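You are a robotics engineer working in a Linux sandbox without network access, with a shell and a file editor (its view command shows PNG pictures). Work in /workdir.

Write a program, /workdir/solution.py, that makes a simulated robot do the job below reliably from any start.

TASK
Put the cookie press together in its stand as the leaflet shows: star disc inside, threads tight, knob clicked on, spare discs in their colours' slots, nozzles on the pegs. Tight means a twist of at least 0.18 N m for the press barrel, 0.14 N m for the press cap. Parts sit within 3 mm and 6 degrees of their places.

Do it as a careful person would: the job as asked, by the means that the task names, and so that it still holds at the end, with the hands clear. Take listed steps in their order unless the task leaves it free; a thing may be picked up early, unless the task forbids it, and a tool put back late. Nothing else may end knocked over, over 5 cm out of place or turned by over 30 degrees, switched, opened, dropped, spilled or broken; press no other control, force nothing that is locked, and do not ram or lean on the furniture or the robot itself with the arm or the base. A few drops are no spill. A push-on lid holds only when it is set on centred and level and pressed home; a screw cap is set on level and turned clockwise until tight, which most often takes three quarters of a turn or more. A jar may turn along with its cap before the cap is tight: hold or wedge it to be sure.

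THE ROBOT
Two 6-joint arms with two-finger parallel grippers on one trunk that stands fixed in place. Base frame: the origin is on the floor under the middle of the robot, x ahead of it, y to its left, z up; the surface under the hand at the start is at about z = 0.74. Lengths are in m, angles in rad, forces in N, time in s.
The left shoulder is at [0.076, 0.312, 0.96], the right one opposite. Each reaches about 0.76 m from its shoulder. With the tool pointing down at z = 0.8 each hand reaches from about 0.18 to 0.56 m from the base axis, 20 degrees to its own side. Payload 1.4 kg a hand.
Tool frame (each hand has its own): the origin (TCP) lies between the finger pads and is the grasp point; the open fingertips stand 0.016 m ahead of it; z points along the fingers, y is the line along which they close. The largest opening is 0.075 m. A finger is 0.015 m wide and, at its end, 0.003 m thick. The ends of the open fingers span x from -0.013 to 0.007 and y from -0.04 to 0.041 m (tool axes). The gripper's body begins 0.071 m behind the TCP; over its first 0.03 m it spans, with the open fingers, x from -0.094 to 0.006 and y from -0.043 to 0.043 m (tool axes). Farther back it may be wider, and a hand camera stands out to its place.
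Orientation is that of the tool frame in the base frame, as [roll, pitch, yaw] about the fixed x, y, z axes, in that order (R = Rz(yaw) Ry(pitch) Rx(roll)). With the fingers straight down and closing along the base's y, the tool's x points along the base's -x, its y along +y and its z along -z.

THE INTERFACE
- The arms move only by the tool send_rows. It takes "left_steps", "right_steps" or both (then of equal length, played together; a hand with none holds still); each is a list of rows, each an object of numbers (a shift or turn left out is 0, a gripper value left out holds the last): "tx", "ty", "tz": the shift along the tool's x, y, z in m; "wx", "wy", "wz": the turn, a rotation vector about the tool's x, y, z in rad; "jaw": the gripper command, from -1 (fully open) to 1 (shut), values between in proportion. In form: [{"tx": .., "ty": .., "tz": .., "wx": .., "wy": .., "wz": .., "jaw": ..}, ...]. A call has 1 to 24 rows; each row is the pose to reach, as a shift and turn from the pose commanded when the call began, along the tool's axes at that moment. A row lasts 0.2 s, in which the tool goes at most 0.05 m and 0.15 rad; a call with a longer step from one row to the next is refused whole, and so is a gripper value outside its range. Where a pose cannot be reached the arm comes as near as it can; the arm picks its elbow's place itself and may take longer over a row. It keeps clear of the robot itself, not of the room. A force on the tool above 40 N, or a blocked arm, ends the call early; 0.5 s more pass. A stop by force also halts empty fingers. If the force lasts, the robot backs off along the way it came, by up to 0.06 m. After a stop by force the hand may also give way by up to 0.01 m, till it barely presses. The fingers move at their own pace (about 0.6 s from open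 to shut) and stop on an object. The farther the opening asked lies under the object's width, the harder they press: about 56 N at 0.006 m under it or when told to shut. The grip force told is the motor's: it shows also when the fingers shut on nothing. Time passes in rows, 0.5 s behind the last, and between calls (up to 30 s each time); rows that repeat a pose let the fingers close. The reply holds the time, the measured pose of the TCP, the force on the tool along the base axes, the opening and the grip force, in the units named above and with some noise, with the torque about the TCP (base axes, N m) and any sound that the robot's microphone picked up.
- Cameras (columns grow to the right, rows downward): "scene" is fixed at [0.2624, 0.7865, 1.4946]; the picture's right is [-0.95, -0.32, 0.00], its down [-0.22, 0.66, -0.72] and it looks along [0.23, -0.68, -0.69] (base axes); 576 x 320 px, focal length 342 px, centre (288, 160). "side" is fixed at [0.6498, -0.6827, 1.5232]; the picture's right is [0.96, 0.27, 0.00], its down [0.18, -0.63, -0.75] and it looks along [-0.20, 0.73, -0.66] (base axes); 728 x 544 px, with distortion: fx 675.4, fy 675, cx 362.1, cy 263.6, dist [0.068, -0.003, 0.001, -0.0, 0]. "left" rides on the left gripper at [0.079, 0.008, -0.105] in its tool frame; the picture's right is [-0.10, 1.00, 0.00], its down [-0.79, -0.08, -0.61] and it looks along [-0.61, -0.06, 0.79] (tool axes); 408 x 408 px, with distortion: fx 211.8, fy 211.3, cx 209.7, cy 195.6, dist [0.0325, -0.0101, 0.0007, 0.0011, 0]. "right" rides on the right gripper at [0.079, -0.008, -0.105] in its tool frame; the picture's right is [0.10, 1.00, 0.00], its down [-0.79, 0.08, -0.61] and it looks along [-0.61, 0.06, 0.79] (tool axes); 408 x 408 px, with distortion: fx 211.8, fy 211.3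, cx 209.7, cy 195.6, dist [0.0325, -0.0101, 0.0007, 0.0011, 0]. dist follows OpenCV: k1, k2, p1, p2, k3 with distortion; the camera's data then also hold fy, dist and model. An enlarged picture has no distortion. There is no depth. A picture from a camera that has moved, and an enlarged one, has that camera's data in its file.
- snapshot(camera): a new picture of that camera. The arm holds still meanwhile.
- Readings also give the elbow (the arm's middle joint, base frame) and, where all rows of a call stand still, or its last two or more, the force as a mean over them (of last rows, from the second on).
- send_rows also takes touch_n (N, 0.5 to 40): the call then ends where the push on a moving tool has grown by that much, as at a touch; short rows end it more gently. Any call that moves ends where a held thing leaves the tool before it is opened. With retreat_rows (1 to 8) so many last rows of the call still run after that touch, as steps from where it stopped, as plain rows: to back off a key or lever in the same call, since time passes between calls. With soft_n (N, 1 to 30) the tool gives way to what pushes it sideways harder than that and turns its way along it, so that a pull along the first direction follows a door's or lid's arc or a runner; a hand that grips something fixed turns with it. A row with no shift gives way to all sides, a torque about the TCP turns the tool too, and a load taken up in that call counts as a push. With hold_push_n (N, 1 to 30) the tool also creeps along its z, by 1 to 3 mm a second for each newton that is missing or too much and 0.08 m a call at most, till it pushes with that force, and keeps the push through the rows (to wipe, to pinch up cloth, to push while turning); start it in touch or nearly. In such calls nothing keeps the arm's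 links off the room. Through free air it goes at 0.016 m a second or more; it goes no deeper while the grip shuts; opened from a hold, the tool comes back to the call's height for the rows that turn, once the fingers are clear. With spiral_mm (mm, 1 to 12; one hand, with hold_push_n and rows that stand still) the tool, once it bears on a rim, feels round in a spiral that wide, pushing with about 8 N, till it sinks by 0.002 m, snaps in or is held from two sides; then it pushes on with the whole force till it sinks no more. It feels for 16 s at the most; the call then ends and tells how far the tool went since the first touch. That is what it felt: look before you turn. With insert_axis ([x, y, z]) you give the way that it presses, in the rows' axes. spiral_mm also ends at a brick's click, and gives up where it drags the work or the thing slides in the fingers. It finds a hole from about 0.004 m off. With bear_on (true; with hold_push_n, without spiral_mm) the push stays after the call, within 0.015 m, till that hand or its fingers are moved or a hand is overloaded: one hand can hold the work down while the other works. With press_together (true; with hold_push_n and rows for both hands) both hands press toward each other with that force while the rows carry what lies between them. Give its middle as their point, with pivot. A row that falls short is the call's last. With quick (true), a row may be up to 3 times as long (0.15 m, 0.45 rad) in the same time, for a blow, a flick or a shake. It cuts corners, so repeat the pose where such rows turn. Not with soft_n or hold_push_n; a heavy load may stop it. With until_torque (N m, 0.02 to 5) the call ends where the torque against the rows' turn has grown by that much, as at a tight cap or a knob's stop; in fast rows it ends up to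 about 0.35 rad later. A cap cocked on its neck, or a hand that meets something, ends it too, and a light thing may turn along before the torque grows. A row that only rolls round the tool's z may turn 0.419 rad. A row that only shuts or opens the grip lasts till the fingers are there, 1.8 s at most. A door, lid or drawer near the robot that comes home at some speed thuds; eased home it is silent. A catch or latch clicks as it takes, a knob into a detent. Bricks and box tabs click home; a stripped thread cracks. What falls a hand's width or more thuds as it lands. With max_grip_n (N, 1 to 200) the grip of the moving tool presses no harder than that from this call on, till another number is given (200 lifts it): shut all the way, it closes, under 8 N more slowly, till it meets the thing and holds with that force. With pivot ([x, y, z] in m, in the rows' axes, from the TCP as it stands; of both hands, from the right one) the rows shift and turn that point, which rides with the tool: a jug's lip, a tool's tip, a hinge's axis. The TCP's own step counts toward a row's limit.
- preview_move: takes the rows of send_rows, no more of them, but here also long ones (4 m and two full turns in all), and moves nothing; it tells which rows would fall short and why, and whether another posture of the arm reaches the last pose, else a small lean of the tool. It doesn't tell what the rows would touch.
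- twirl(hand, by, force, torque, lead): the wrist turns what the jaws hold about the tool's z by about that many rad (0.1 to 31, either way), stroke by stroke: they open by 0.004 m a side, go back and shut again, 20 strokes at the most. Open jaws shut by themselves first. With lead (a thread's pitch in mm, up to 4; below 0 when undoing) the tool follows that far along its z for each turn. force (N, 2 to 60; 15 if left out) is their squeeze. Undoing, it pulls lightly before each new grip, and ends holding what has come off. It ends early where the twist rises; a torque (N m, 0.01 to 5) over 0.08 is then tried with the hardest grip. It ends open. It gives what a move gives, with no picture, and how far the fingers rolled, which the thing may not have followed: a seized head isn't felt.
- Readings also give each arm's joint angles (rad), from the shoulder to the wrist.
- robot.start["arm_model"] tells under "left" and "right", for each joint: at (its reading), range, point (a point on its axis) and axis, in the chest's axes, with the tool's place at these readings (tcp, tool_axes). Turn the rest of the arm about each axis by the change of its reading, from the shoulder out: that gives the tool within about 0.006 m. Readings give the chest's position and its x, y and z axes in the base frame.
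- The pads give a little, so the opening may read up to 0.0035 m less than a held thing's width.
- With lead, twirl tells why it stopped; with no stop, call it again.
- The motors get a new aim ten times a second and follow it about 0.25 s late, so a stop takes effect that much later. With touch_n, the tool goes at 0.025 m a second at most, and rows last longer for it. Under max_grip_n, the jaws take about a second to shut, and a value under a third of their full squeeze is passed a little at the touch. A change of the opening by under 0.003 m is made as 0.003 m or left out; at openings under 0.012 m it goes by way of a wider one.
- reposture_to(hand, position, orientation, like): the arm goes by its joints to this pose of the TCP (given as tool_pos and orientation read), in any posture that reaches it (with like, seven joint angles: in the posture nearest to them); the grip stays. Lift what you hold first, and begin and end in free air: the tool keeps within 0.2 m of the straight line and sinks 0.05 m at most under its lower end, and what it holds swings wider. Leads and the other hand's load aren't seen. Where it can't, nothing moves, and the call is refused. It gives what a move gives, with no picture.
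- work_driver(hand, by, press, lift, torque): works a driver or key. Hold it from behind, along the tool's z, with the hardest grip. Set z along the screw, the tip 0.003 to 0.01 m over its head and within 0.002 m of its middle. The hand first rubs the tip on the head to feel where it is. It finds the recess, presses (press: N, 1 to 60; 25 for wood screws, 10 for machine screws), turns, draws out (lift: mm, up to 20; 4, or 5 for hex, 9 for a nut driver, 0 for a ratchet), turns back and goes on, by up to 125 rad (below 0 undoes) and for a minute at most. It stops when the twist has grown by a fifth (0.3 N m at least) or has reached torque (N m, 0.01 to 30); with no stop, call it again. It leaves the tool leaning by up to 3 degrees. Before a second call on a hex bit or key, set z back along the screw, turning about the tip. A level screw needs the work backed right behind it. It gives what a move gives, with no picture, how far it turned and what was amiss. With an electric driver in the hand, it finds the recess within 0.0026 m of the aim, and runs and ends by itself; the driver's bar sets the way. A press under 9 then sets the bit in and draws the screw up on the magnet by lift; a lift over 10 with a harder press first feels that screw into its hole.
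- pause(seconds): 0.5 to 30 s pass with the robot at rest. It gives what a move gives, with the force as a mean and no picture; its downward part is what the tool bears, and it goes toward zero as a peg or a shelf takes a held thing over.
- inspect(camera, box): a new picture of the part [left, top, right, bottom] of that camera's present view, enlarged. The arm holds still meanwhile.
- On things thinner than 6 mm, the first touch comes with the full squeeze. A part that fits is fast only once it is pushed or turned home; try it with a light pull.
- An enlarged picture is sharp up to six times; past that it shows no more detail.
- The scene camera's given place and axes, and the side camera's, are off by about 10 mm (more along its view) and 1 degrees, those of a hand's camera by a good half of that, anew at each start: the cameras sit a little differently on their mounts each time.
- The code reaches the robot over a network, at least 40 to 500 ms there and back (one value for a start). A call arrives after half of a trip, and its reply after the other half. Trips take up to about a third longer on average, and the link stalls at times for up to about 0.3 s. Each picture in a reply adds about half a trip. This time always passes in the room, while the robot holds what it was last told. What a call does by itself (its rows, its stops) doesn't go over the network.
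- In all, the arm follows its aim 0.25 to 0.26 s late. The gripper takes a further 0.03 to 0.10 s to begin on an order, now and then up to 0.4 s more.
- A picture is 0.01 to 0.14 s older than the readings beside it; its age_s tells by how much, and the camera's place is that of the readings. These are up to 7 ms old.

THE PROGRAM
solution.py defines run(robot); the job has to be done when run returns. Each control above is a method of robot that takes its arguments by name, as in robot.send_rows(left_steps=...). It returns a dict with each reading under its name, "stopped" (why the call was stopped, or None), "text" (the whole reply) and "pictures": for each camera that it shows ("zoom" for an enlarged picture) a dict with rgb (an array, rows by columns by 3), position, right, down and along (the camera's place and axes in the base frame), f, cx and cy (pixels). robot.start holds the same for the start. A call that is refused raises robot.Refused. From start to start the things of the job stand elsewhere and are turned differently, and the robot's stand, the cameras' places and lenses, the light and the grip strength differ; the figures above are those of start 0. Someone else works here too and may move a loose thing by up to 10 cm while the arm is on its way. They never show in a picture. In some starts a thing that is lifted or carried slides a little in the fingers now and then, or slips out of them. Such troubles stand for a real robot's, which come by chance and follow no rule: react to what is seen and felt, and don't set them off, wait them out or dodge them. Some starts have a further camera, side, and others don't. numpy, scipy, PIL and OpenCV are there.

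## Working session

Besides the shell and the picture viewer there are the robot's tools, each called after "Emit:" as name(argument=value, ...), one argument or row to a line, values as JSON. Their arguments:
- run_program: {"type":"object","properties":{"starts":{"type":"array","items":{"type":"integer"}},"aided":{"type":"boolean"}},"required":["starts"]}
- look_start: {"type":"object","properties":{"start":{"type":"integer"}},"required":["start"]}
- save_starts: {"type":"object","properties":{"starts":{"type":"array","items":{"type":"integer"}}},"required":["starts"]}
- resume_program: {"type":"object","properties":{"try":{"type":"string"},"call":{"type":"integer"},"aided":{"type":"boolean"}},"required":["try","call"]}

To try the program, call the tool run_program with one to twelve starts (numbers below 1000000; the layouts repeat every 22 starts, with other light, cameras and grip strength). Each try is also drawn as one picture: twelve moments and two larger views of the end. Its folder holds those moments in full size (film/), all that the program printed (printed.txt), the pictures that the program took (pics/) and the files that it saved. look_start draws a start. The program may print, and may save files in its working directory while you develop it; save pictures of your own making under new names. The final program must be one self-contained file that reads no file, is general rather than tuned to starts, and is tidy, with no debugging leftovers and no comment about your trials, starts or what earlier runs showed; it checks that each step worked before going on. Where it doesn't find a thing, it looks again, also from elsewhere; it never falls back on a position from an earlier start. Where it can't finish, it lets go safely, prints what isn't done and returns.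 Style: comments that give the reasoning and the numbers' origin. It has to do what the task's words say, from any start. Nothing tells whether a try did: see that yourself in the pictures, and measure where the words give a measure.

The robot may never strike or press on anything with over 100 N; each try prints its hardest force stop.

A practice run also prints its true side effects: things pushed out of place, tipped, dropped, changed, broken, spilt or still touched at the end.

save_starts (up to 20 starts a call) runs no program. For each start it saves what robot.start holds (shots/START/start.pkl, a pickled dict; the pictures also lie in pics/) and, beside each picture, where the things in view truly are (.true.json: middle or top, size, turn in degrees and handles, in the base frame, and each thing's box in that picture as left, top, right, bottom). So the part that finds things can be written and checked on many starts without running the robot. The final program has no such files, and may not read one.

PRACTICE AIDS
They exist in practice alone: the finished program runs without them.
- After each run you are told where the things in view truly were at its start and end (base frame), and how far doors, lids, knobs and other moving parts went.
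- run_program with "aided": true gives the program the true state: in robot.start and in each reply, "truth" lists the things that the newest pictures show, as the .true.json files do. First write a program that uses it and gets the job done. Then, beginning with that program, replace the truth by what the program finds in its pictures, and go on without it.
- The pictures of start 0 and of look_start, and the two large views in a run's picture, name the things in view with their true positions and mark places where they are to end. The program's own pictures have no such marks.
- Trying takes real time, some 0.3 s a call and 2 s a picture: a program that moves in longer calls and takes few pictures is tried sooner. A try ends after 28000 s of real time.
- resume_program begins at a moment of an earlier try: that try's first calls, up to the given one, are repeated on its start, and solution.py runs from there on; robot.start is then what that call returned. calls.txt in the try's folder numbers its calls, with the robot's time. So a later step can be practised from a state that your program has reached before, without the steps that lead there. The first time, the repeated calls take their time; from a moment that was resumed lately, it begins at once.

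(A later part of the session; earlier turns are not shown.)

```bash
cd /workdir; cat src/40_bench.py src/45_calibration.py src/50_survey.py src/60_planner.py
```

```text
# --------------------------------------------------------------------------
# The bench: what stands where, and how the arms get about in it.
# --------------------------------------------------------------------------

TRUNK = Thing("trunk", Shape([prism(rectangle(350, 900, -25), 0, 170), turned([(60, 170), (60, 900)])]),
              shift(z=TABLE))
# Until the parts are found, the hands keep above the tallest (the plunger on its board).
UNEXPLORED = Thing("unexplored", Shape([prism(rectangle(700, 1600, 650), 0, 140),
                                        prism(rectangle(300, 1600, 830), 0, 400)]), shift(z=TABLE))
TRANSIT_MARGIN = 18 * MM  # a moving hand trails its aim by about a centimetre


def joint_distance(a, b):
    """About how far the hand travels, in metres."""
    return np.linalg.norm((a - b) * (0.5, 0.5, 0.4, 0.25, 0.17, 0.1), axis=-1)


def cheapest_path(costs, true_cost, patience):
    """Cheapest way from node 0 to node 1 and its cost; the guessed costs are checked only as needed."""
    checked = set()
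    for _ in range(patience):
        totals, before = dijkstra(costs, indices=0, return_predecessors=True)
        if np.isinf(totals[1]):
            break
        path = [1]
        while path[0] != 0:
            path.insert(0, before[path[0]])
        for edge in sorted(set(zip(path, path[1:])) - checked, key=min):
            guess, costs[edge] = costs[edge], true_cost(*edge)
            checked.add(edge)
            if costs[edge] > guess + 0.02:
                break
        else:
            return path, totals[1]
    return [], np.inf


class Bench:
    def __init__(self, robot):
        readings = dict(robot.start)
        self.arms = [Arm(robot, side, readings) for side in ("left", "right")]
        self.things = {"unexplored": UNEXPLORED}
        self.random = np.random.default_rng(0)

    def other(self, arm):
        return self.arms[arm is self.arms[0]]

    def around(self, *names):
        """All things but the named ones."""
        return [thing for name, thing in self.things.items() if name not in names]

    def beside(self, name):
        """All that may hide the named thing, held parts too."""
        return [*self.around(name), *(arm.load for arm in self.arms if arm.held and arm.held.name != name)]

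    def obstacles(self, arm, *names):
        other = self.other(arm)
        return [*self.around(*names), TRUNK, *other.body(), *([other.load] if other.held else [])]

    def route(self, arm, goal, width):
        """Corners of a free joint path; the detours raise the hand at the shoulder."""
        ends = np.array([arm.q, goal])
        obstacles = self.obstacles(arm)
        room = arm.clearance(ends, width, obstacles, arm.held)

        def true_cost(i, j):
            line = np.linspace(nodes[i], nodes[j], int(lengths[i, j] / 0.012) + 3)
            # Near its ends, a path need not have more room than they have.
            wanted = (room - 1 * MM + 0.15 * joint_distance(line[:, None], ends)).min(1).clip(None, TRANSIT_MARGIN)
            lack = np.zeros(len(line))
            for k in (1, 2, 0):
                lack[k::3] = (wanted[k::3] - arm.clearance(line[k::3], width, obstacles, arm.held)).clip(0)
                if (lack > 1 * MM + wanted.clip(0) / 2).any():
                    return np.inf
            return lengths[i, j] + 4 * MM * (lack.max() / MM) ** 2

        raised = np.vstack([ends - lift * np.eye(6)[1] for lift in (0.1, 0.22, 0.4)])
        for extra in (0, 12, 30):
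            scattered = self.random.choice(raised, extra) + self.random.normal(0, 0.25, (extra, 6))
            nodes = np.vstack([raised, scattered, arm.home])
            fit = (arm.model.slack(nodes) > 0) & (arm.clearance(nodes, width, obstacles, arm.held) > 5 * MM)
            nodes = np.vstack([ends, nodes[fit]])
            lengths = joint_distance(nodes[:, None], nodes) + 0.02
            path, _ = cheapest_path(lengths.copy(), true_cost, 40 + 3 * extra)
            if path:
                return nodes[path]
        raise Setback(f"no free way for the {arm.side} arm")

    def go(self, arm, goal, width=None):
        """Move an arm through free air, opening or narrowing its fingers on the way."""
        if joint_distance(arm.q, goal) > 3 * MM or width is not None:
            arm.follow(self.route(arm, goal, max(arm.width, width or 0)), 0.045, width)

    def park(self, arm):
        if joint_distance(arm.q, arm.home) > 0.03:
            self.go(arm, arm.home)

    def viewpoints(self, arm, point, near, far, count=3000):
        """Postures in which a point lies in the half of the picture that the fingers leave free."""
        uniform = self.random.uniform
        cameras = (shift(*point) @ rz(uniform(-np.pi, np.pi, count)) @ ry(uniform(5, 65, count) * DEG)
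                   @ shift(z=uniform(near, far, count)) @ rx(np.pi) @ rz(uniform(-np.pi, np.pi, count))
                   @ rx(-uniform(18, 26, count) * DEG) @ ry(uniform(-12, 12, count) * DEG))
        postures = arm.model.solve(cameras @ inverse(arm.model.mount))
        postures = postures[arm.model.slack(postures) > 0.08]
        return postures[arm.clearance(postures, OPEN, self.obstacles(arm), arm.held) > TRANSIT_MARGIN]


# --------------------------------------------------------------------------
# Calibration. The readings are off by degrees and the fits are good to half
# a millimetre, so each arm is measured against the stand before it works.
# --------------------------------------------------------------------------

class Calibration:
    def __init__(self, bench):
        self.bench = bench
        self.sightings = {arm: [] for arm in bench.arms}

    def find_mount(self, arm):
        """Place the camera by the look of its own fingers."""
        fingers = Thing("fingers", finger_outline(arm.width), arm.tool)
        view = arm.look(carry(arm.tool, fingers.shape.edges[:, :3]), 8 * MM)
        view.blockers = []
        found = match([view], fingers, spread(5, 5, 0.5, 0.5))
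        note("mount", arm.side, found.score, step_between(np.eye(4), inverse(arm.tool) @ found.thing.pose) / spread(1, 1, 1, 1))
        if found.score > 0.55:
            arm.model.mount = inverse(arm.model.skew) @ inverse(found.thing.pose) @ view.pose
        return found.score > 0.55

    def add(self, arm, view, found):
        """Keep the stand's pose as the camera saw it, and how sure that is."""
        seen = inverse(view.pose) @ found.thing.pose @ shift(*STAND.middle)
        axes = np.kron(np.eye(2), view.pose[:3, :3])
        doubt = np.linalg.inv(axes.T @ found.information @ axes + np.diag(spread(20, 20, 5, 5) ** -2))
        # The model leaves about 0.4 mm and 0.1 degrees at the camera unexplained.
        lever = about(-seen[:3, 3])
        doubt += lever * spread(0.4, 0.4, 0.1, 0.1) ** 2 @ lever.T
        self.sightings[arm].append((arm.q, seen, np.linalg.inv(np.linalg.cholesky(doubt))))

    def misfits(self, arm):
        if not self.sightings[arm]:
            return np.zeros((0, 6))
        q, seen, weight = map(np.array, zip(*self.sightings[arm]))
        expected = inverse(arm.model.camera(q)) @ self.bench.things["stand"].pose @ shift(*STAND.middle)
        return np.einsum("nij,nj->ni", weight, step_between(seen, expected))

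    def fit(self):
        """Both arms' errors and the stand's place on the table, from all sightings."""
        arms, stand = self.bench.arms, self.bench.things["stand"]

        def residuals(guess):
            stand.pose = shift(*guess[:2] * 0.01, TABLE) @ rz(guess[2] * DEG)
            for arm, errors in zip(arms, guess[3:].reshape(2, -1)):
                arm.model.set_errors(errors * Kinematics.DOUBT)
            misfits = np.vstack([self.misfits(arm) for arm in arms])
            # A sighting that is far off was a false match, and counts less.
            return np.r_[guess[3:], (misfits / (1 + dot(misfits, misfits)[:, None] / 25) ** 0.35).ravel()]

        guess = np.r_[stand.pose[:2, 3] / 0.01, heading(stand.pose) / DEG,
                      np.ravel([arm.model.errors / Kinematics.DOUBT for arm in arms])]
        residuals(least_squares(residuals, guess, method="lm", xtol=1e-4, ftol=1e-4).x)

    def sight(self, arm):
        """Look at the stand from where the arm is."""
        stand = self.bench.things["stand"]
        doubt = max(1.0, 5 * 0.6 ** len(self.sightings[arm]))
        view = arm.look(stand.corners, 12 * MM * doubt, others=self.bench.other(arm).body())
        found = match([view], stand, about(view.eye - stand.middle) * spread(3, 3, 0.9, 0.9) * doubt)
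        found = match([view], found.thing, spread(3, 3, 2, 1))
        note("sight", arm.side, found.score, found.count, step_between(stand.pose, found.thing.pose) / spread(1, 1, 1, 1))
        if found.score > 0.45 and found.count > 150:
            self.add(arm, view, found)
            self.fit()

    def measure(self, arm, views=10):
        """Sight the stand from postures that differ as much as possible."""
        choice = self.bench.viewpoints(arm, self.bench.things["stand"].middle, 0.24, 0.45)
        tour = [arm.q]
        for _ in range(views):
            tour.append(choice[np.linalg.norm(choice[:, None] - tour, axis=2).min(1).argmax()])
        while tour:
            self.bench.go(arm, tour.pop(joint_distance(np.array(tour), arm.q).argmin()))
            self.sight(arm)
        note("misfits", np.linalg.norm(self.misfits(arm), axis=1), arm.model.errors / np.r_[spread(1, 1, 1, 1), np.full(10, DEG), spread(1, 1, 1, 1)])


# --------------------------------------------------------------------------
# Finding things: shapes are slid over the table in panoramas from both hands.
# --------------------------------------------------------------------------

REACH = ((0.24, 0.76), (-0.5, 0.68))  # the part of the table that is searched
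# Log of red and of blue over green, as the hand cameras show them.
HUES = {"red": (1.3, -0.1), "green": (-0.6, -0.65), "blue": (-0.45, 0.3), "yellow": (0.25, -1.1),
        "wood": (0.25, -0.4), "grey": (0.03, -0.08)}


def grid(xs, ys):
    return np.array([(x, y, 0.0) for x in xs for y in ys])


def hue_names(tones):
    hues = tones[..., ::2] - tones[..., 1:2]
    return np.array(list(HUES))[np.linalg.norm(hues[..., None, :] - list(HUES.values()), axis=-1).argmin(-1)]


def rests_of(shape, tilts, sides, pitch):
    """Resting poses at headings so close that the shape's ends are two pitches apart."""
    return [rz(turn) @ resting(shape, tilt) for tilt in tilts
            for turn in np.arange(0, 2 * np.pi / (1 if tilt % 180 else sides), 2.4 * pitch / shape.radius)]


def scan(views, name, shape, rests, pitch, others=(), area=REACH):
    """The likeliest places of a shape on the table, the boards and the stand."""
    slides = grid(*[pitch * np.arange(-7, 8)] * 2)
    slabs = [Thing(o.name, Shape(o.shape.solids[:1]), o.pose) for o in others if o.name not in KINDS]
    found = []
    for cell in grid(*(np.arange(low + 7 * pitch, high + 7 * pitch, 15 * pitch) for low, high in area)):
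        places = cell + slides + TABLE * UP
        for slab in slabs:
            places[slab.distance(places + 3 * MM * UP, 0.01) < 0, 2] = slab.corners[:, 2].max()
        shown = [view.shows(places + 0.015 * UP, others) for view in views]
        for rest in rests:
            hits, looks = np.zeros(len(places)), 0.5  # a place that one view alone shows counts less
            for view, seen in zip(views, shown):
                trace = Trace(view, Thing(name, shape, shift(*places[seen].mean(0)) @ rest)) if seen.any() else None
                if trace and trace.count > 10:
                    some = slice(None, None, trace.count // 45 + 1)
                    pixels = view.project(trace.points[some] + (places[seen] - places[seen].mean(0))[:, None])
                    hits[seen] += view.nearness(pixels, trace.sectors[some], 1.2 * pitch * trace.scale).mean(1)
                    looks = looks + seen
            best = np.argmax(hits / looks)
            found.append(((hits / looks)[best], Thing(name, shape, shift(*places[best]) @ rest)))
    return [thing for _, thing in sorted(found, key=lambda entry: -entry[0])]


# --------------------------------------------------------------------------
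# Planning. Most places can be reached only with a leaning hand, and a part
# may lie the wrong way round. So the way of a part is searched for among all
# its grips, with stops on the table and passes from hand to hand.
# Costs are in units of one such change of grip.
# --------------------------------------------------------------------------

STANDOFF = shift(z=-40 * MM)  # a hand comes and goes along its fingers
NOTCH = 8 * DEG  # a thread is turned in such steps, so that its stop is felt in time


def stances(arm, tools, opening, obstacles):
    """Postures for some tool poses, and their costs for want of reach and room."""
    there, before, above = (arm.model.solve(poses) for poses in (tools, tools @ STANDOFF, shift(z=0.03) @ tools))
    slack = np.min([arm.model.slack(q) for q in (there, before, above)], axis=0)
    room, fit = np.ones(len(tools)), slack > 0.03
    for q in (there, before):
        if fit.any():
            room[fit] = np.minimum(room[fit], arm.clearance(q[fit], opening, obstacles))
            fit &= room > -2 * MM
    costs = ((0.25 - slack) / 0.2).clip(0) ** 2 + ((4 * MM - room) / (3.5 * MM)).clip(0) ** 2
    # Among equals, take the one with the most to spare. An upright hand sees and presses best.
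    costs += 0.1 * (1 - slack.clip(0, 1)) + 0.1 * np.abs(tools[:, 2, 1]) + 0.4 * (1 + tools[:, 2, 2])
    return there, np.where(fit, costs, np.inf)


@dataclass(eq=False)
class Hold:
    arm: Arm
    grip: Grip


class Planner:
    def __init__(self, bench):
        self.bench = bench

    def stance(self, hold, thing, nearby=0.0):
        """The best posture in which to hold a thing where it is, and its cost."""
        tools = thing.pose @ KINDS[thing.name].turns @ hold.grip.tool
        postures, costs = stances(hold.arm, tools, hold.grip.opening, [*self.bench.around(thing.name), thing, TRUNK])
        best = np.argmin(costs + nearby * np.nan_to_num(joint_distance(postures, hold.arm.q)))
        return postures[best], costs[best]

    def sweep(self, thing, grips):
        """An arm and its tool's poses, half a notch apart, for a long and easy clockwise stroke."""
        count, options = round(2 * np.pi / NOTCH), []
        for arm, grip in itertools.product(self.bench.arms, grips):
            tools = thing.pose @ rz(-np.arange(3 * count) * NOTCH / 2) @ grip.tool
            postures, costs = stances(arm, tools[:2 * count:2], OPEN, [*self.bench.around(), TRUNK])
            for notches in (6, 10, 14):
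                spans = (np.arange(count)[:, None] + np.arange(notches + 1)) % count
                moves = np.nan_to_num(np.abs(np.diff(postures[spans], axis=1)))
                # The less the big joints move, the less their friction jerks the part.
                totals = costs[spans].max(1) + 7 / notches + 2.5 * moves[..., :3].sum(2).mean(1) + 9 * (moves.max((1, 2)) > 0.5)
                first = totals.argmin()
                options.append((totals[first], arm, tools[2 * first:2 * (first + notches) + 1]))
        cost, arm, tools = min(options, key=lambda option: option[0])
        note("sweep", cost, arm.side, len(tools), angle_between(tools[0, :3, 2], -UP) / DEG)
        if np.isinf(cost):
            raise Setback(f"no hand can turn the {thing.name}")
        return arm, tools

    @cached_property
    def offers(self):
        """For each arm, easy postures with the hand in the free air between the arms."""
        random, count = self.bench.random, 30000
        tools = shift(*random.uniform((0.3, -0.15, TABLE + 0.14), (0.5, 0.15, TABLE + 0.3), (count, 3)).T)
        tools[:, :3, :3] = Rotation.random(count, random).as_matrix()
        postures = {arm: arm.model.solve(tools) for arm in self.bench.arms}
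        return {arm: q[arm.model.slack(q) > 0.2] for arm, q in postures.items()}

    def meeting(self, name, giver, taker):
        """Postures of both arms for passing a part, or None."""
        part = Thing(name, KINDS[name].shape, shift(z=2))
        hand = [part, *(link for width in (giver.grip.width, giver.grip.opening)
                        for link in hand_at(part.pose @ giver.grip.tool, width))]
        grips = KINDS[name].turns @ taker.grip.tool
        room, apart = (np.min([room_about(link.shape, part.pose @ grips @ link.pose, things)
                               for link in hand_at(np.eye(4), width)], axis=0)
                       for width, things in ((taker.grip.opening, hand), (taker.grip.width, hand[1:])))
        grips = grips[(room > 3 * MM) & (apart > max(5 * MM, apart.max() - 2 * MM))][:6]
        if not len(grips):
            return None
        offers = self.offers[giver.arm]
        tools = giver.arm.model.tool(offers)[:, None] @ inverse(giver.grip.tool) @ grips
        postures = np.stack([taker.arm.model.solve(tools @ back) for back in (np.eye(4), STANDOFF)], axis=2)
        slack = np.minimum(taker.arm.model.slack(postures).min(2), giver.arm.model.slack(offers)[:, None])
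        things = [*self.bench.around(name), TRUNK]
        for i, j in zip(*np.unravel_index(np.argsort(-slack, axis=None)[:12], slack.shape)):
            links = giver.arm.body(offers[i])[3:]
            if (slack[i, j] > 0.15 and giver.arm.clearance(offers[i:i + 1], OPEN, things) > TRANSIT_MARGIN
                    and taker.arm.clearance(postures[i, j], OPEN, things + links).min() > TRANSIT_MARGIN):
                return offers[i], postures[i, j, 0]
        return None

    def stops(self, name):
        """The part set down on the barest spots before each arm and between them."""
        kind, stops = KINDS[name], []
        for side in (0.22, 0, -0.22):
            spots = np.array([(x, side + y, TABLE) for x in np.arange(0.27, 0.45, 0.015)
                              for y in np.arange(-0.09, 0.1, 0.015)])
            room = np.min([thing.distance(spots + 5 * MM * UP, 0.1) for thing in self.bench.around(name)], axis=0)
            best = np.argmax(room - 0.2 * np.hypot(spots[:, 0] - 0.4 + 0.05 * (side == 0), spots[:, 1] - side))
            for tilt in kind.steady if room[best] > kind.shape.radius else ():
                stops += [Thing(name, kind.shape, shift(*spots[best]) @ rz(turn * DEG) @ resting(kind.shape, tilt))
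                          for turn in range(0, 360, 45 if tilt else 360)]
        return stops

    def plan(self, start, seat):
        """The holds and stops that bring a part from a place, or out of a hold, to its seat."""
        kind = KINDS[seat.name]
        holds = [Hold(arm, grip) for arm in self.bench.arms for grip in kind.grips]
        nodes = [start, seat, *holds, *self.stops(seat.name)]
        held = [i for i, node in enumerate(nodes) if isinstance(node, Hold)]
        tools = np.array([kind.turns @ nodes[i].grip.tool for i in held])
        left = np.array([nodes[i].arm is self.bench.arms[0] for i in held])

        # First guess the costs, without the obstacles. Hands meet best from opposite sides.
        costs = np.full((len(nodes), len(nodes)), np.inf)
        facing = np.einsum("ik,jnk->ijn", tools[:, 0, :3, 2], tools[:, :, :3, 2]).min(2)
        costs[np.ix_(held, held)] = np.where((left[:, None] != left) & (facing < 0.2), 1.7 + 0.4 * facing, np.inf)
        for i in set(range(len(nodes))) - set(held):
            for arm, own in zip(self.bench.arms, (left, ~left)):
                guesses = stances(arm, (nodes[i].pose @ tools[own]).reshape(-1, 4, 4), PLAY, [])[1]
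                costs[i, np.compress(own, held)] = guesses.reshape(own.sum(), -1).min(1)
        costs = np.minimum(costs, costs.T)
        # A part that is laid on its side may roll, so standing it up is better.
        fees = np.array([node.grip.cost if isinstance(node, Hold) else 1.4 - 0.4 * node.axis[2] for node in nodes])
        fees[1] = 0

        def true_cost(i, j):
            if i in held and j in held:
                return fees[j] + costs[i, j] if self.meeting(seat.name, nodes[i], nodes[j]) else np.inf
            return fees[j] + self.stance(*(nodes[k] for k in sorted((i, j), key=lambda k: k not in held)))[1]

        path, cost = cheapest_path(costs + fees, true_cost, 500)
        return [nodes[i] for i in path[1:]], cost
```

```bash
cd /workdir; cat src/65_eyes.py src/70_hands.py src/80_job.py
```

```text
# --------------------------------------------------------------------------
# Close looks, to guide the hands.
# --------------------------------------------------------------------------

class Eyes:
    def __init__(self, bench):
        self.bench = bench

    def spot(self, arms, thing, freedom, margin=8 * MM, points=None):
        """Look at a thing from where the arms are. Returns it at its fitted pose."""
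        points = thing.corners if points is None else points
        views = [arm.look(points, margin, others=self.bench.other(arm).body()) for arm in arms]
        found = match(views, thing, freedom, self.bench.beside(thing.name))
        note("spot", thing.name, len(arms), found.score, found.count, step_between(thing.pose, found.thing.pose) / spread(1, 1, 1, 1), thing=found.thing, views=len(arms))
        if found.score < 0.4:
            raise Setback(f"the {thing.name} is not where it should be")
        return found.thing

    def check_load(self, arm, arms=None):
        """See how the part sits in the fingers; it can slide and pivot between the pads."""
        load = arm.load
        wobble = 4 if load.shape is DISC and arm.width > 0.02 else 1.5  # a disc held by its rim
        freedom = np.kron(np.eye(2), arm.tool[:3, :3]) * np.r_[3 * MM, 1 * MM, 3 * MM, np.radians([wobble, 6, wobble])]
        load = self.spot(arms or [arm], load, about(carry(arm.tool, PADS) - load.middle) @ freedom)
        arm.held = load.at(inverse(arm.tool) @ load.pose)

    def register(self, arm, point):
        """Trim an arm's model so that it sees the stand, near a point, right where it is."""
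        stand = self.bench.things["stand"]
        point = np.r_[point[:2], stand.middle[2]]
        arm.model.trim(np.eye(4))
        seen = self.spot([arm], stand, about(point - stand.middle) * spread(2.5, 2, 0.4, 0.6), 0.08, point[None])
        arm.model.trim(stand.pose @ inverse(seen.pose))

    def second_opinion(self, arm, goal, postures):
        """Bring the other camera to watch from the side. Returns the arms that can see."""
        helper = self.bench.other(arm)
        point = (goal.middle + arm.load.middle) / 2
        links = [link for q in postures for link in arm.body(q)]
        choice = self.bench.viewpoints(helper, point - 0.02 * UP, 0.22, 0.34, 8000)
        choice = choice[helper.clearance(choice, OPEN, links) > TRANSIT_MARGIN]
        eyes = helper.model.camera(choice)[:, :3, 3]
        crosswise = np.abs(np.cross(unit(eyes - point), unit(arm.model.camera(arm.q)[:3, 3] - point))[:, 2])
        merit = crosswise - np.linalg.norm(eyes - point, axis=1) - 0.3 * joint_distance(choice, helper.home)
        for i in np.argsort(-merit)[:60]:
            if np.any([link.hides(eyes[i], arm.load.corners) for link in arm.body()], axis=0).mean() < 0.3:
                self.bench.go(helper, choice[i], 0.0)
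                return [arm, helper]
        return [arm]


# --------------------------------------------------------------------------
# Handling: taking, passing, lowering, pressing and screwing.
# --------------------------------------------------------------------------

class Hands:
    def __init__(self, bench, planner, eyes):
        self.bench, self.planner, self.eyes = bench, planner, eyes

    def close_on(self, hold, thing, tool):
        """Come up to a part, see where it is, and shut the fingers on it."""
        arm, grip, kind = hold.arm, hold.grip, KINDS[thing.name]
        self.bench.go(arm, arm.model.solve(tool @ STANDOFF), grip.opening)
        for short, stride, doubt in ((25 * MM, 8 * MM, spread(5, 2.5, 2, 5)), (0, 4 * MM, spread(1.5, 1.5, 1, 1))):
            seen = displaced(thing, kind.offset(thing, self.eyes.spot([arm], thing, doubt, 12 * MM)))
            thing, tool = seen, seen.pose @ inverse(thing.pose) @ tool
            if np.linalg.norm(step_between(arm.tool, tool)[3:]) > 2.5 * DEG:
                arm.follow(np.array([arm.q, arm.model.solve(tool @ STANDOFF)]), 0.015)
            if arm.creep(tool @ shift(z=-short), PADS, tool[:3, 2], stride) > 4 * MM:
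                raise Setback(f"the fingers met something at the {thing.name}")
        arm.grip(kind.squeeze)
        note("gripped", arm.width, grip.width, arm.reading("gripper_force"))
        if not max(grip.width - 4.5 * MM, 0.5 * MM) < arm.width < grip.width + 2.5 * MM:
            arm.release(grip.opening)
            raise Setback(f"the fingers missed the {thing.name}")
        arm.held = thing.at(inverse(tool) @ thing.pose)

    def take(self, hold, thing):
        arm = hold.arm
        self.bench.park(self.bench.other(arm))
        arm.model.trim(np.eye(4))
        self.close_on(hold, thing, arm.model.tool(self.planner.stance(hold, thing)[0]))
        del self.bench.things[thing.name]
        arm.glide(0.03 * UP, PADS)
        self.eyes.check_load(arm)

    def let_go(self, arm):
        """Open the fingers a little and draw them back."""
        arm.relax()
        arm.release(min(arm.width + PLAY, OPEN))
        arm.glide(rotate(arm.tool, STANDOFF[:3, 3]), PADS)

    def pass_over(self, giver, taker):
        postures = self.planner.meeting(giver.arm.held.name, giver, taker)
        self.bench.go(giver.arm, postures[0])
        grip = inverse(giver.arm.model.tool(postures[0]) @ giver.arm.held.pose) @ taker.arm.model.tool(postures[1])
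        self.eyes.check_load(giver.arm)
        self.close_on(taker, giver.arm.load, giver.arm.load.pose @ grip)
        self.let_go(giver.arm)
        self.bench.park(giver.arm)
        self.eyes.check_load(taker.arm)

    def line_up(self, arm, goal, entry, guide):
        """Hold the part just over where it goes in. Returns the tool's goal and the part's leading point."""
        self.bench.park(self.bench.other(arm))
        posture, _ = self.planner.stance(Hold(arm, Grip(inverse(arm.held.pose), arm.width)), goal)
        self.bench.go(arm, arm.model.solve(shift(z=entry + 0.018) @ arm.model.tool(posture)))
        self.watchers = self.eyes.second_opinion(arm, goal, [arm.q, posture])
        lowest = np.r_[goal.middle[:2], goal.corners[:, 2].min()]
        for attempt in range(5):
            for watcher in self.watchers if attempt == 0 else [arm]:
                self.eyes.register(watcher, goal.middle)
            aside = np.zeros(3)
            if guide:  # the part that it meets has some play
                seen = self.eyes.spot(self.watchers, guide, spread(1, 1, 1, 2))
                aside[:2] = (carry(seen.pose @ inverse(guide.pose), lowest + entry * UP) - lowest)[:2]
            self.eyes.check_load(arm, self.watchers)
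            step = KINDS[goal.name].offset(arm.load, goal.at(shift(*aside) @ goal.pose))
            tool = displaced(arm.load, step).pose @ inverse(arm.held.pose)
            point = carry(inverse(tool), lowest + aside)
            note("askew", step / spread(1, 1, 1, 1), tr(goal.name))
            if np.linalg.norm(step[3:]) > (1.3 + 0.5 * attempt) * DEG:
                self.bench.go(arm, arm.model.solve(shift(z=entry + 0.012) @ tool))
            elif attempt and np.linalg.norm(arm.miss(tool, point)[:2]) < 1 * MM:
                break
            arm.creep(shift(z=entry + 3 * MM) @ tool, point, -UP, 8 * MM, 0.8 * MM)
        return tool, point

    def press(self, arm, tool, point, most, beyond):
        """Push the part straight down from where it is, the harder the more it sticks.

        Ends at a click, `beyond` the goal, or when `most` newtons don't move it.
        Returns whether it clicked.
        """
        tool = shift(*-arm.miss(tool, point)[:2]) @ tool
        push, left, clicked = 0, -arm.miss(tool, point)[2], False
        while push <= most and left > -beyond and not clicked:
            path = arm.model.solve(shift(z=-arm.miss(tool, point)[2] - np.array([0, 3 * MM])) @ tool)
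            aim = leading(path)[0] + arm.strain(path[1], push, point)
            clicked = "click" in arm.send(arm.paced(np.array([arm.aim, aim]), 0.01))["text"]
            before, left = left, FLEX * push - arm.miss(tool, point)[2]
            note("  push", push, left / MM, -arm.miss(tool, point) / MM, step_between(tool, arm.tool)[3:] / DEG, arm.reading("wrist_force"))
            push += 2 if before - left < 1 * MM else -1 if before - left > 6 * MM and push else 0
        arm.send(arm.paced(np.array([arm.aim, arm.model.solve(shift(z=left) @ tool)]), 0.01))
        return clicked

    def lower(self, arm, tool, point, entry, push):
        """Lower the part into its seat; where it catches on a rim, feel round for the way in."""
        for radius in (0, 4 * MM, 8 * MM):
            if radius:
                angles = np.arange(1, 25) * np.pi / 3.5
                sway = np.c_[np.cos(angles), np.sin(angles)] * radius * np.sin(np.linspace(0.2, np.pi, 24))[:, None]
                arm.send_shifts(np.c_[sway, np.full(24, -2 * MM)])
            arm.creep(shift(z=entry) @ tool, point, -UP)
            clicked = self.press(arm, tool, point, push, 3 * MM)
            note("lowered", -arm.miss(tool, point) / MM, clicked)
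            if clicked or -arm.miss(tool, point)[2] < 2 * MM:
                return clicked
        raise Setback(f"the {arm.held.name} does not go in")

    def set_down(self, arm, target):
        tool = arm.model.tool(self.planner.stance(Hold(arm, Grip(inverse(arm.held.pose), arm.width)), target)[0])
        self.bench.go(arm, arm.model.solve(shift(z=0.02) @ tool))
        arm.creep(shift(z=-6 * MM) @ tool, PADS, -UP)
        self.bench.things[target.name] = arm.load
        self.let_go(arm)

    def stroke(self, arm, path, limits=None):
        """Turn notch by notch till the twist passes its limits. Returns the twists read."""
        twists = []
        for k in range(len(path) // 2):
            # A light push makes the thread take hold.
            arm.send(leading(path[2 * k:2 * k + 3]) + arm.strain(path[2 * k], 0 if limits is None else 2, PADS))
            twists.append(arm.reading("torque")[2])
            note("  twist", twists[-1], arm.miss(arm.model.tool(path[2 * k + 2]), PADS) / MM, arm.reading("wrist_force"), fresh(arm, "barrel", "cap", "ring") if limits is not None and twists[-1] > limits[k] - 0.17 else "")
            if limits is not None and twists[-1] > limits[k]:
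                break
        return np.array(twists)

    def screw(self, thing, grips, twist):
        """Turn a part clockwise, stroke by stroke, till it resists with a twist."""
        arm, tools = self.planner.sweep(thing, grips)
        self.bench.park(self.bench.other(arm))
        self.bench.go(arm, arm.model.solve(tools[0] @ STANDOFF), OPEN)
        limits = None
        for _ in range(int(1100 * DEG / (len(tools) // 2 * NOTCH)) + 2):  # both threads take two turns
            seen = self.eyes.spot([arm], thing, spread(2, 2, 1.5, 0.1))
            path = arm.model.solve(shift(*seen.middle - thing.middle) @ tools)
            arm.creep(arm.model.tool(path[0]), PADS, tools[0, :3, 2], 8 * MM)
            if limits is None:
                # A stroke with open fingers shows what the joints' friction adds to the
                # reading. The reading is good to 0.05 N m; go twice that beyond.
                limits = np.full(len(path), np.median(self.stroke(arm, path))) + twist + 0.1
            else:
                arm.grip(30)
                twists = self.stroke(arm, path, limits)
                note("stroke", twists * 10, limits[0], fresh(arm, thing.name, "ring"))
                if twists[-1] > limits[0]:
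                    return self.let_go(arm)
                arm.release(OPEN)
            arm.follow(np.vstack([arm.q, path[::4][::-1]]), 0.04)
        raise Setback(f"the {thing.name} does not get tight")


# --------------------------------------------------------------------------
# The job.
# --------------------------------------------------------------------------

@dataclass
class Seat:
    pose: np.ndarray  # in the stand's frame
    entry: float  # mm above its seat at which a part is clear of what it goes into
    guided: float  # mm above its seat from which it is guided, and is pressed instead of steered
    guide: str = None  # the part that it meets first
    push: float = 4  # N; push fits take up to 25
    thread: float = 0  # mm that it sinks by screwing
    twist: float = 0  # N m, from the task
    wrench: list = None  # the grips to screw it by


SEATS = {
    **{f"{colour} disc": Seat(shift(SLOT_X * MM, y * MM, (DECK + 23.5) * MM) @ rx(np.pi / 2) @ shift(z=-MM), 14, 2)
       for colour, y in zip(("red", "blue", "green"), SLOT_YS)},
    **{name: Seat(shift(x * MM, y * MM, DECK * MM), 13, 4) for name, (x, y) in zip(NOZZLES, PEGS)},
    "ring": Seat(shift(z=DECK * MM), 8, 2),
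    "star disc": Seat(shift(z=21 * MM), 17, 0, "ring"),
    "barrel": Seat(shift(z=23 * MM), 9, 2, "ring", thread=6, twist=0.18, wrench=side_grips(48, 72, 6, 0, (-90, 90))),
    "plunger": Seat(shift(z=23 * MM), 85, 81, "barrel", push=32),
    "cap": Seat(shift(z=94 * MM), 36, 4, "plunger", thread=6, twist=0.14, wrench=side_grips(58, 9, 9, 0, (-90, 90))),
    "knob": Seat(shift(z=122 * MM), 14, 9, "plunger", push=32),
}


class Job:
    def __init__(self, robot):
        self.bench = Bench(robot)
        self.calibration = Calibration(self.bench)
        self.planner = Planner(self.bench)
        self.eyes = Eyes(self.bench)
        self.hands = Hands(self.bench, self.planner, self.eyes)

    def seat(self, name):
        return Thing(name, KINDS[name].shape, self.bench.things["stand"].pose @ SEATS[name].pose)

    def bring(self, target):
        """Get a part into a hand in which it can go to its target. Returns that arm."""
        for _ in range(8):
            arm = next((arm for arm in self.bench.arms if arm.held), None)
            start = Hold(arm, Grip(inverse(arm.held.pose), arm.width)) if arm else self.bench.things[target.name]
            steps, cost = self.planner.plan(start, target)
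            note("plan", target.name, cost, *map(show, steps))
            if not steps:
                break
            if steps[0] is target:
                return arm
            if not arm:
                self.hands.take(steps[0], start)
            elif isinstance(steps[0], Hold):
                self.hands.pass_over(start, steps[0])
            else:
                self.hands.set_down(arm, steps[0])
        raise Setback(f"no way to get the {target.name} to its place")

    def insert(self, name):
        seat = SEATS[name]
        goal = self.seat(name).at(shift(z=seat.thread * MM) @ self.seat(name).pose)
        arm = self.bring(goal)
        tool, point = self.hands.line_up(arm, goal, seat.entry * MM, self.bench.things.get(seat.guide))
        self.hands.lower(arm, tool, point, seat.guided * MM, seat.push)
        self.bench.things[name] = goal
        self.hands.let_go(arm)
        self.eyes.register(arm, goal.middle)
        seen = self.eyes.spot(self.hands.watchers, goal, spread(1.5, 3, 2, 2))
        note("SEATED", name, KINDS[name].offset(goal, seen) / spread(1, 1, 1, 1), tr(name, "stand"))
```

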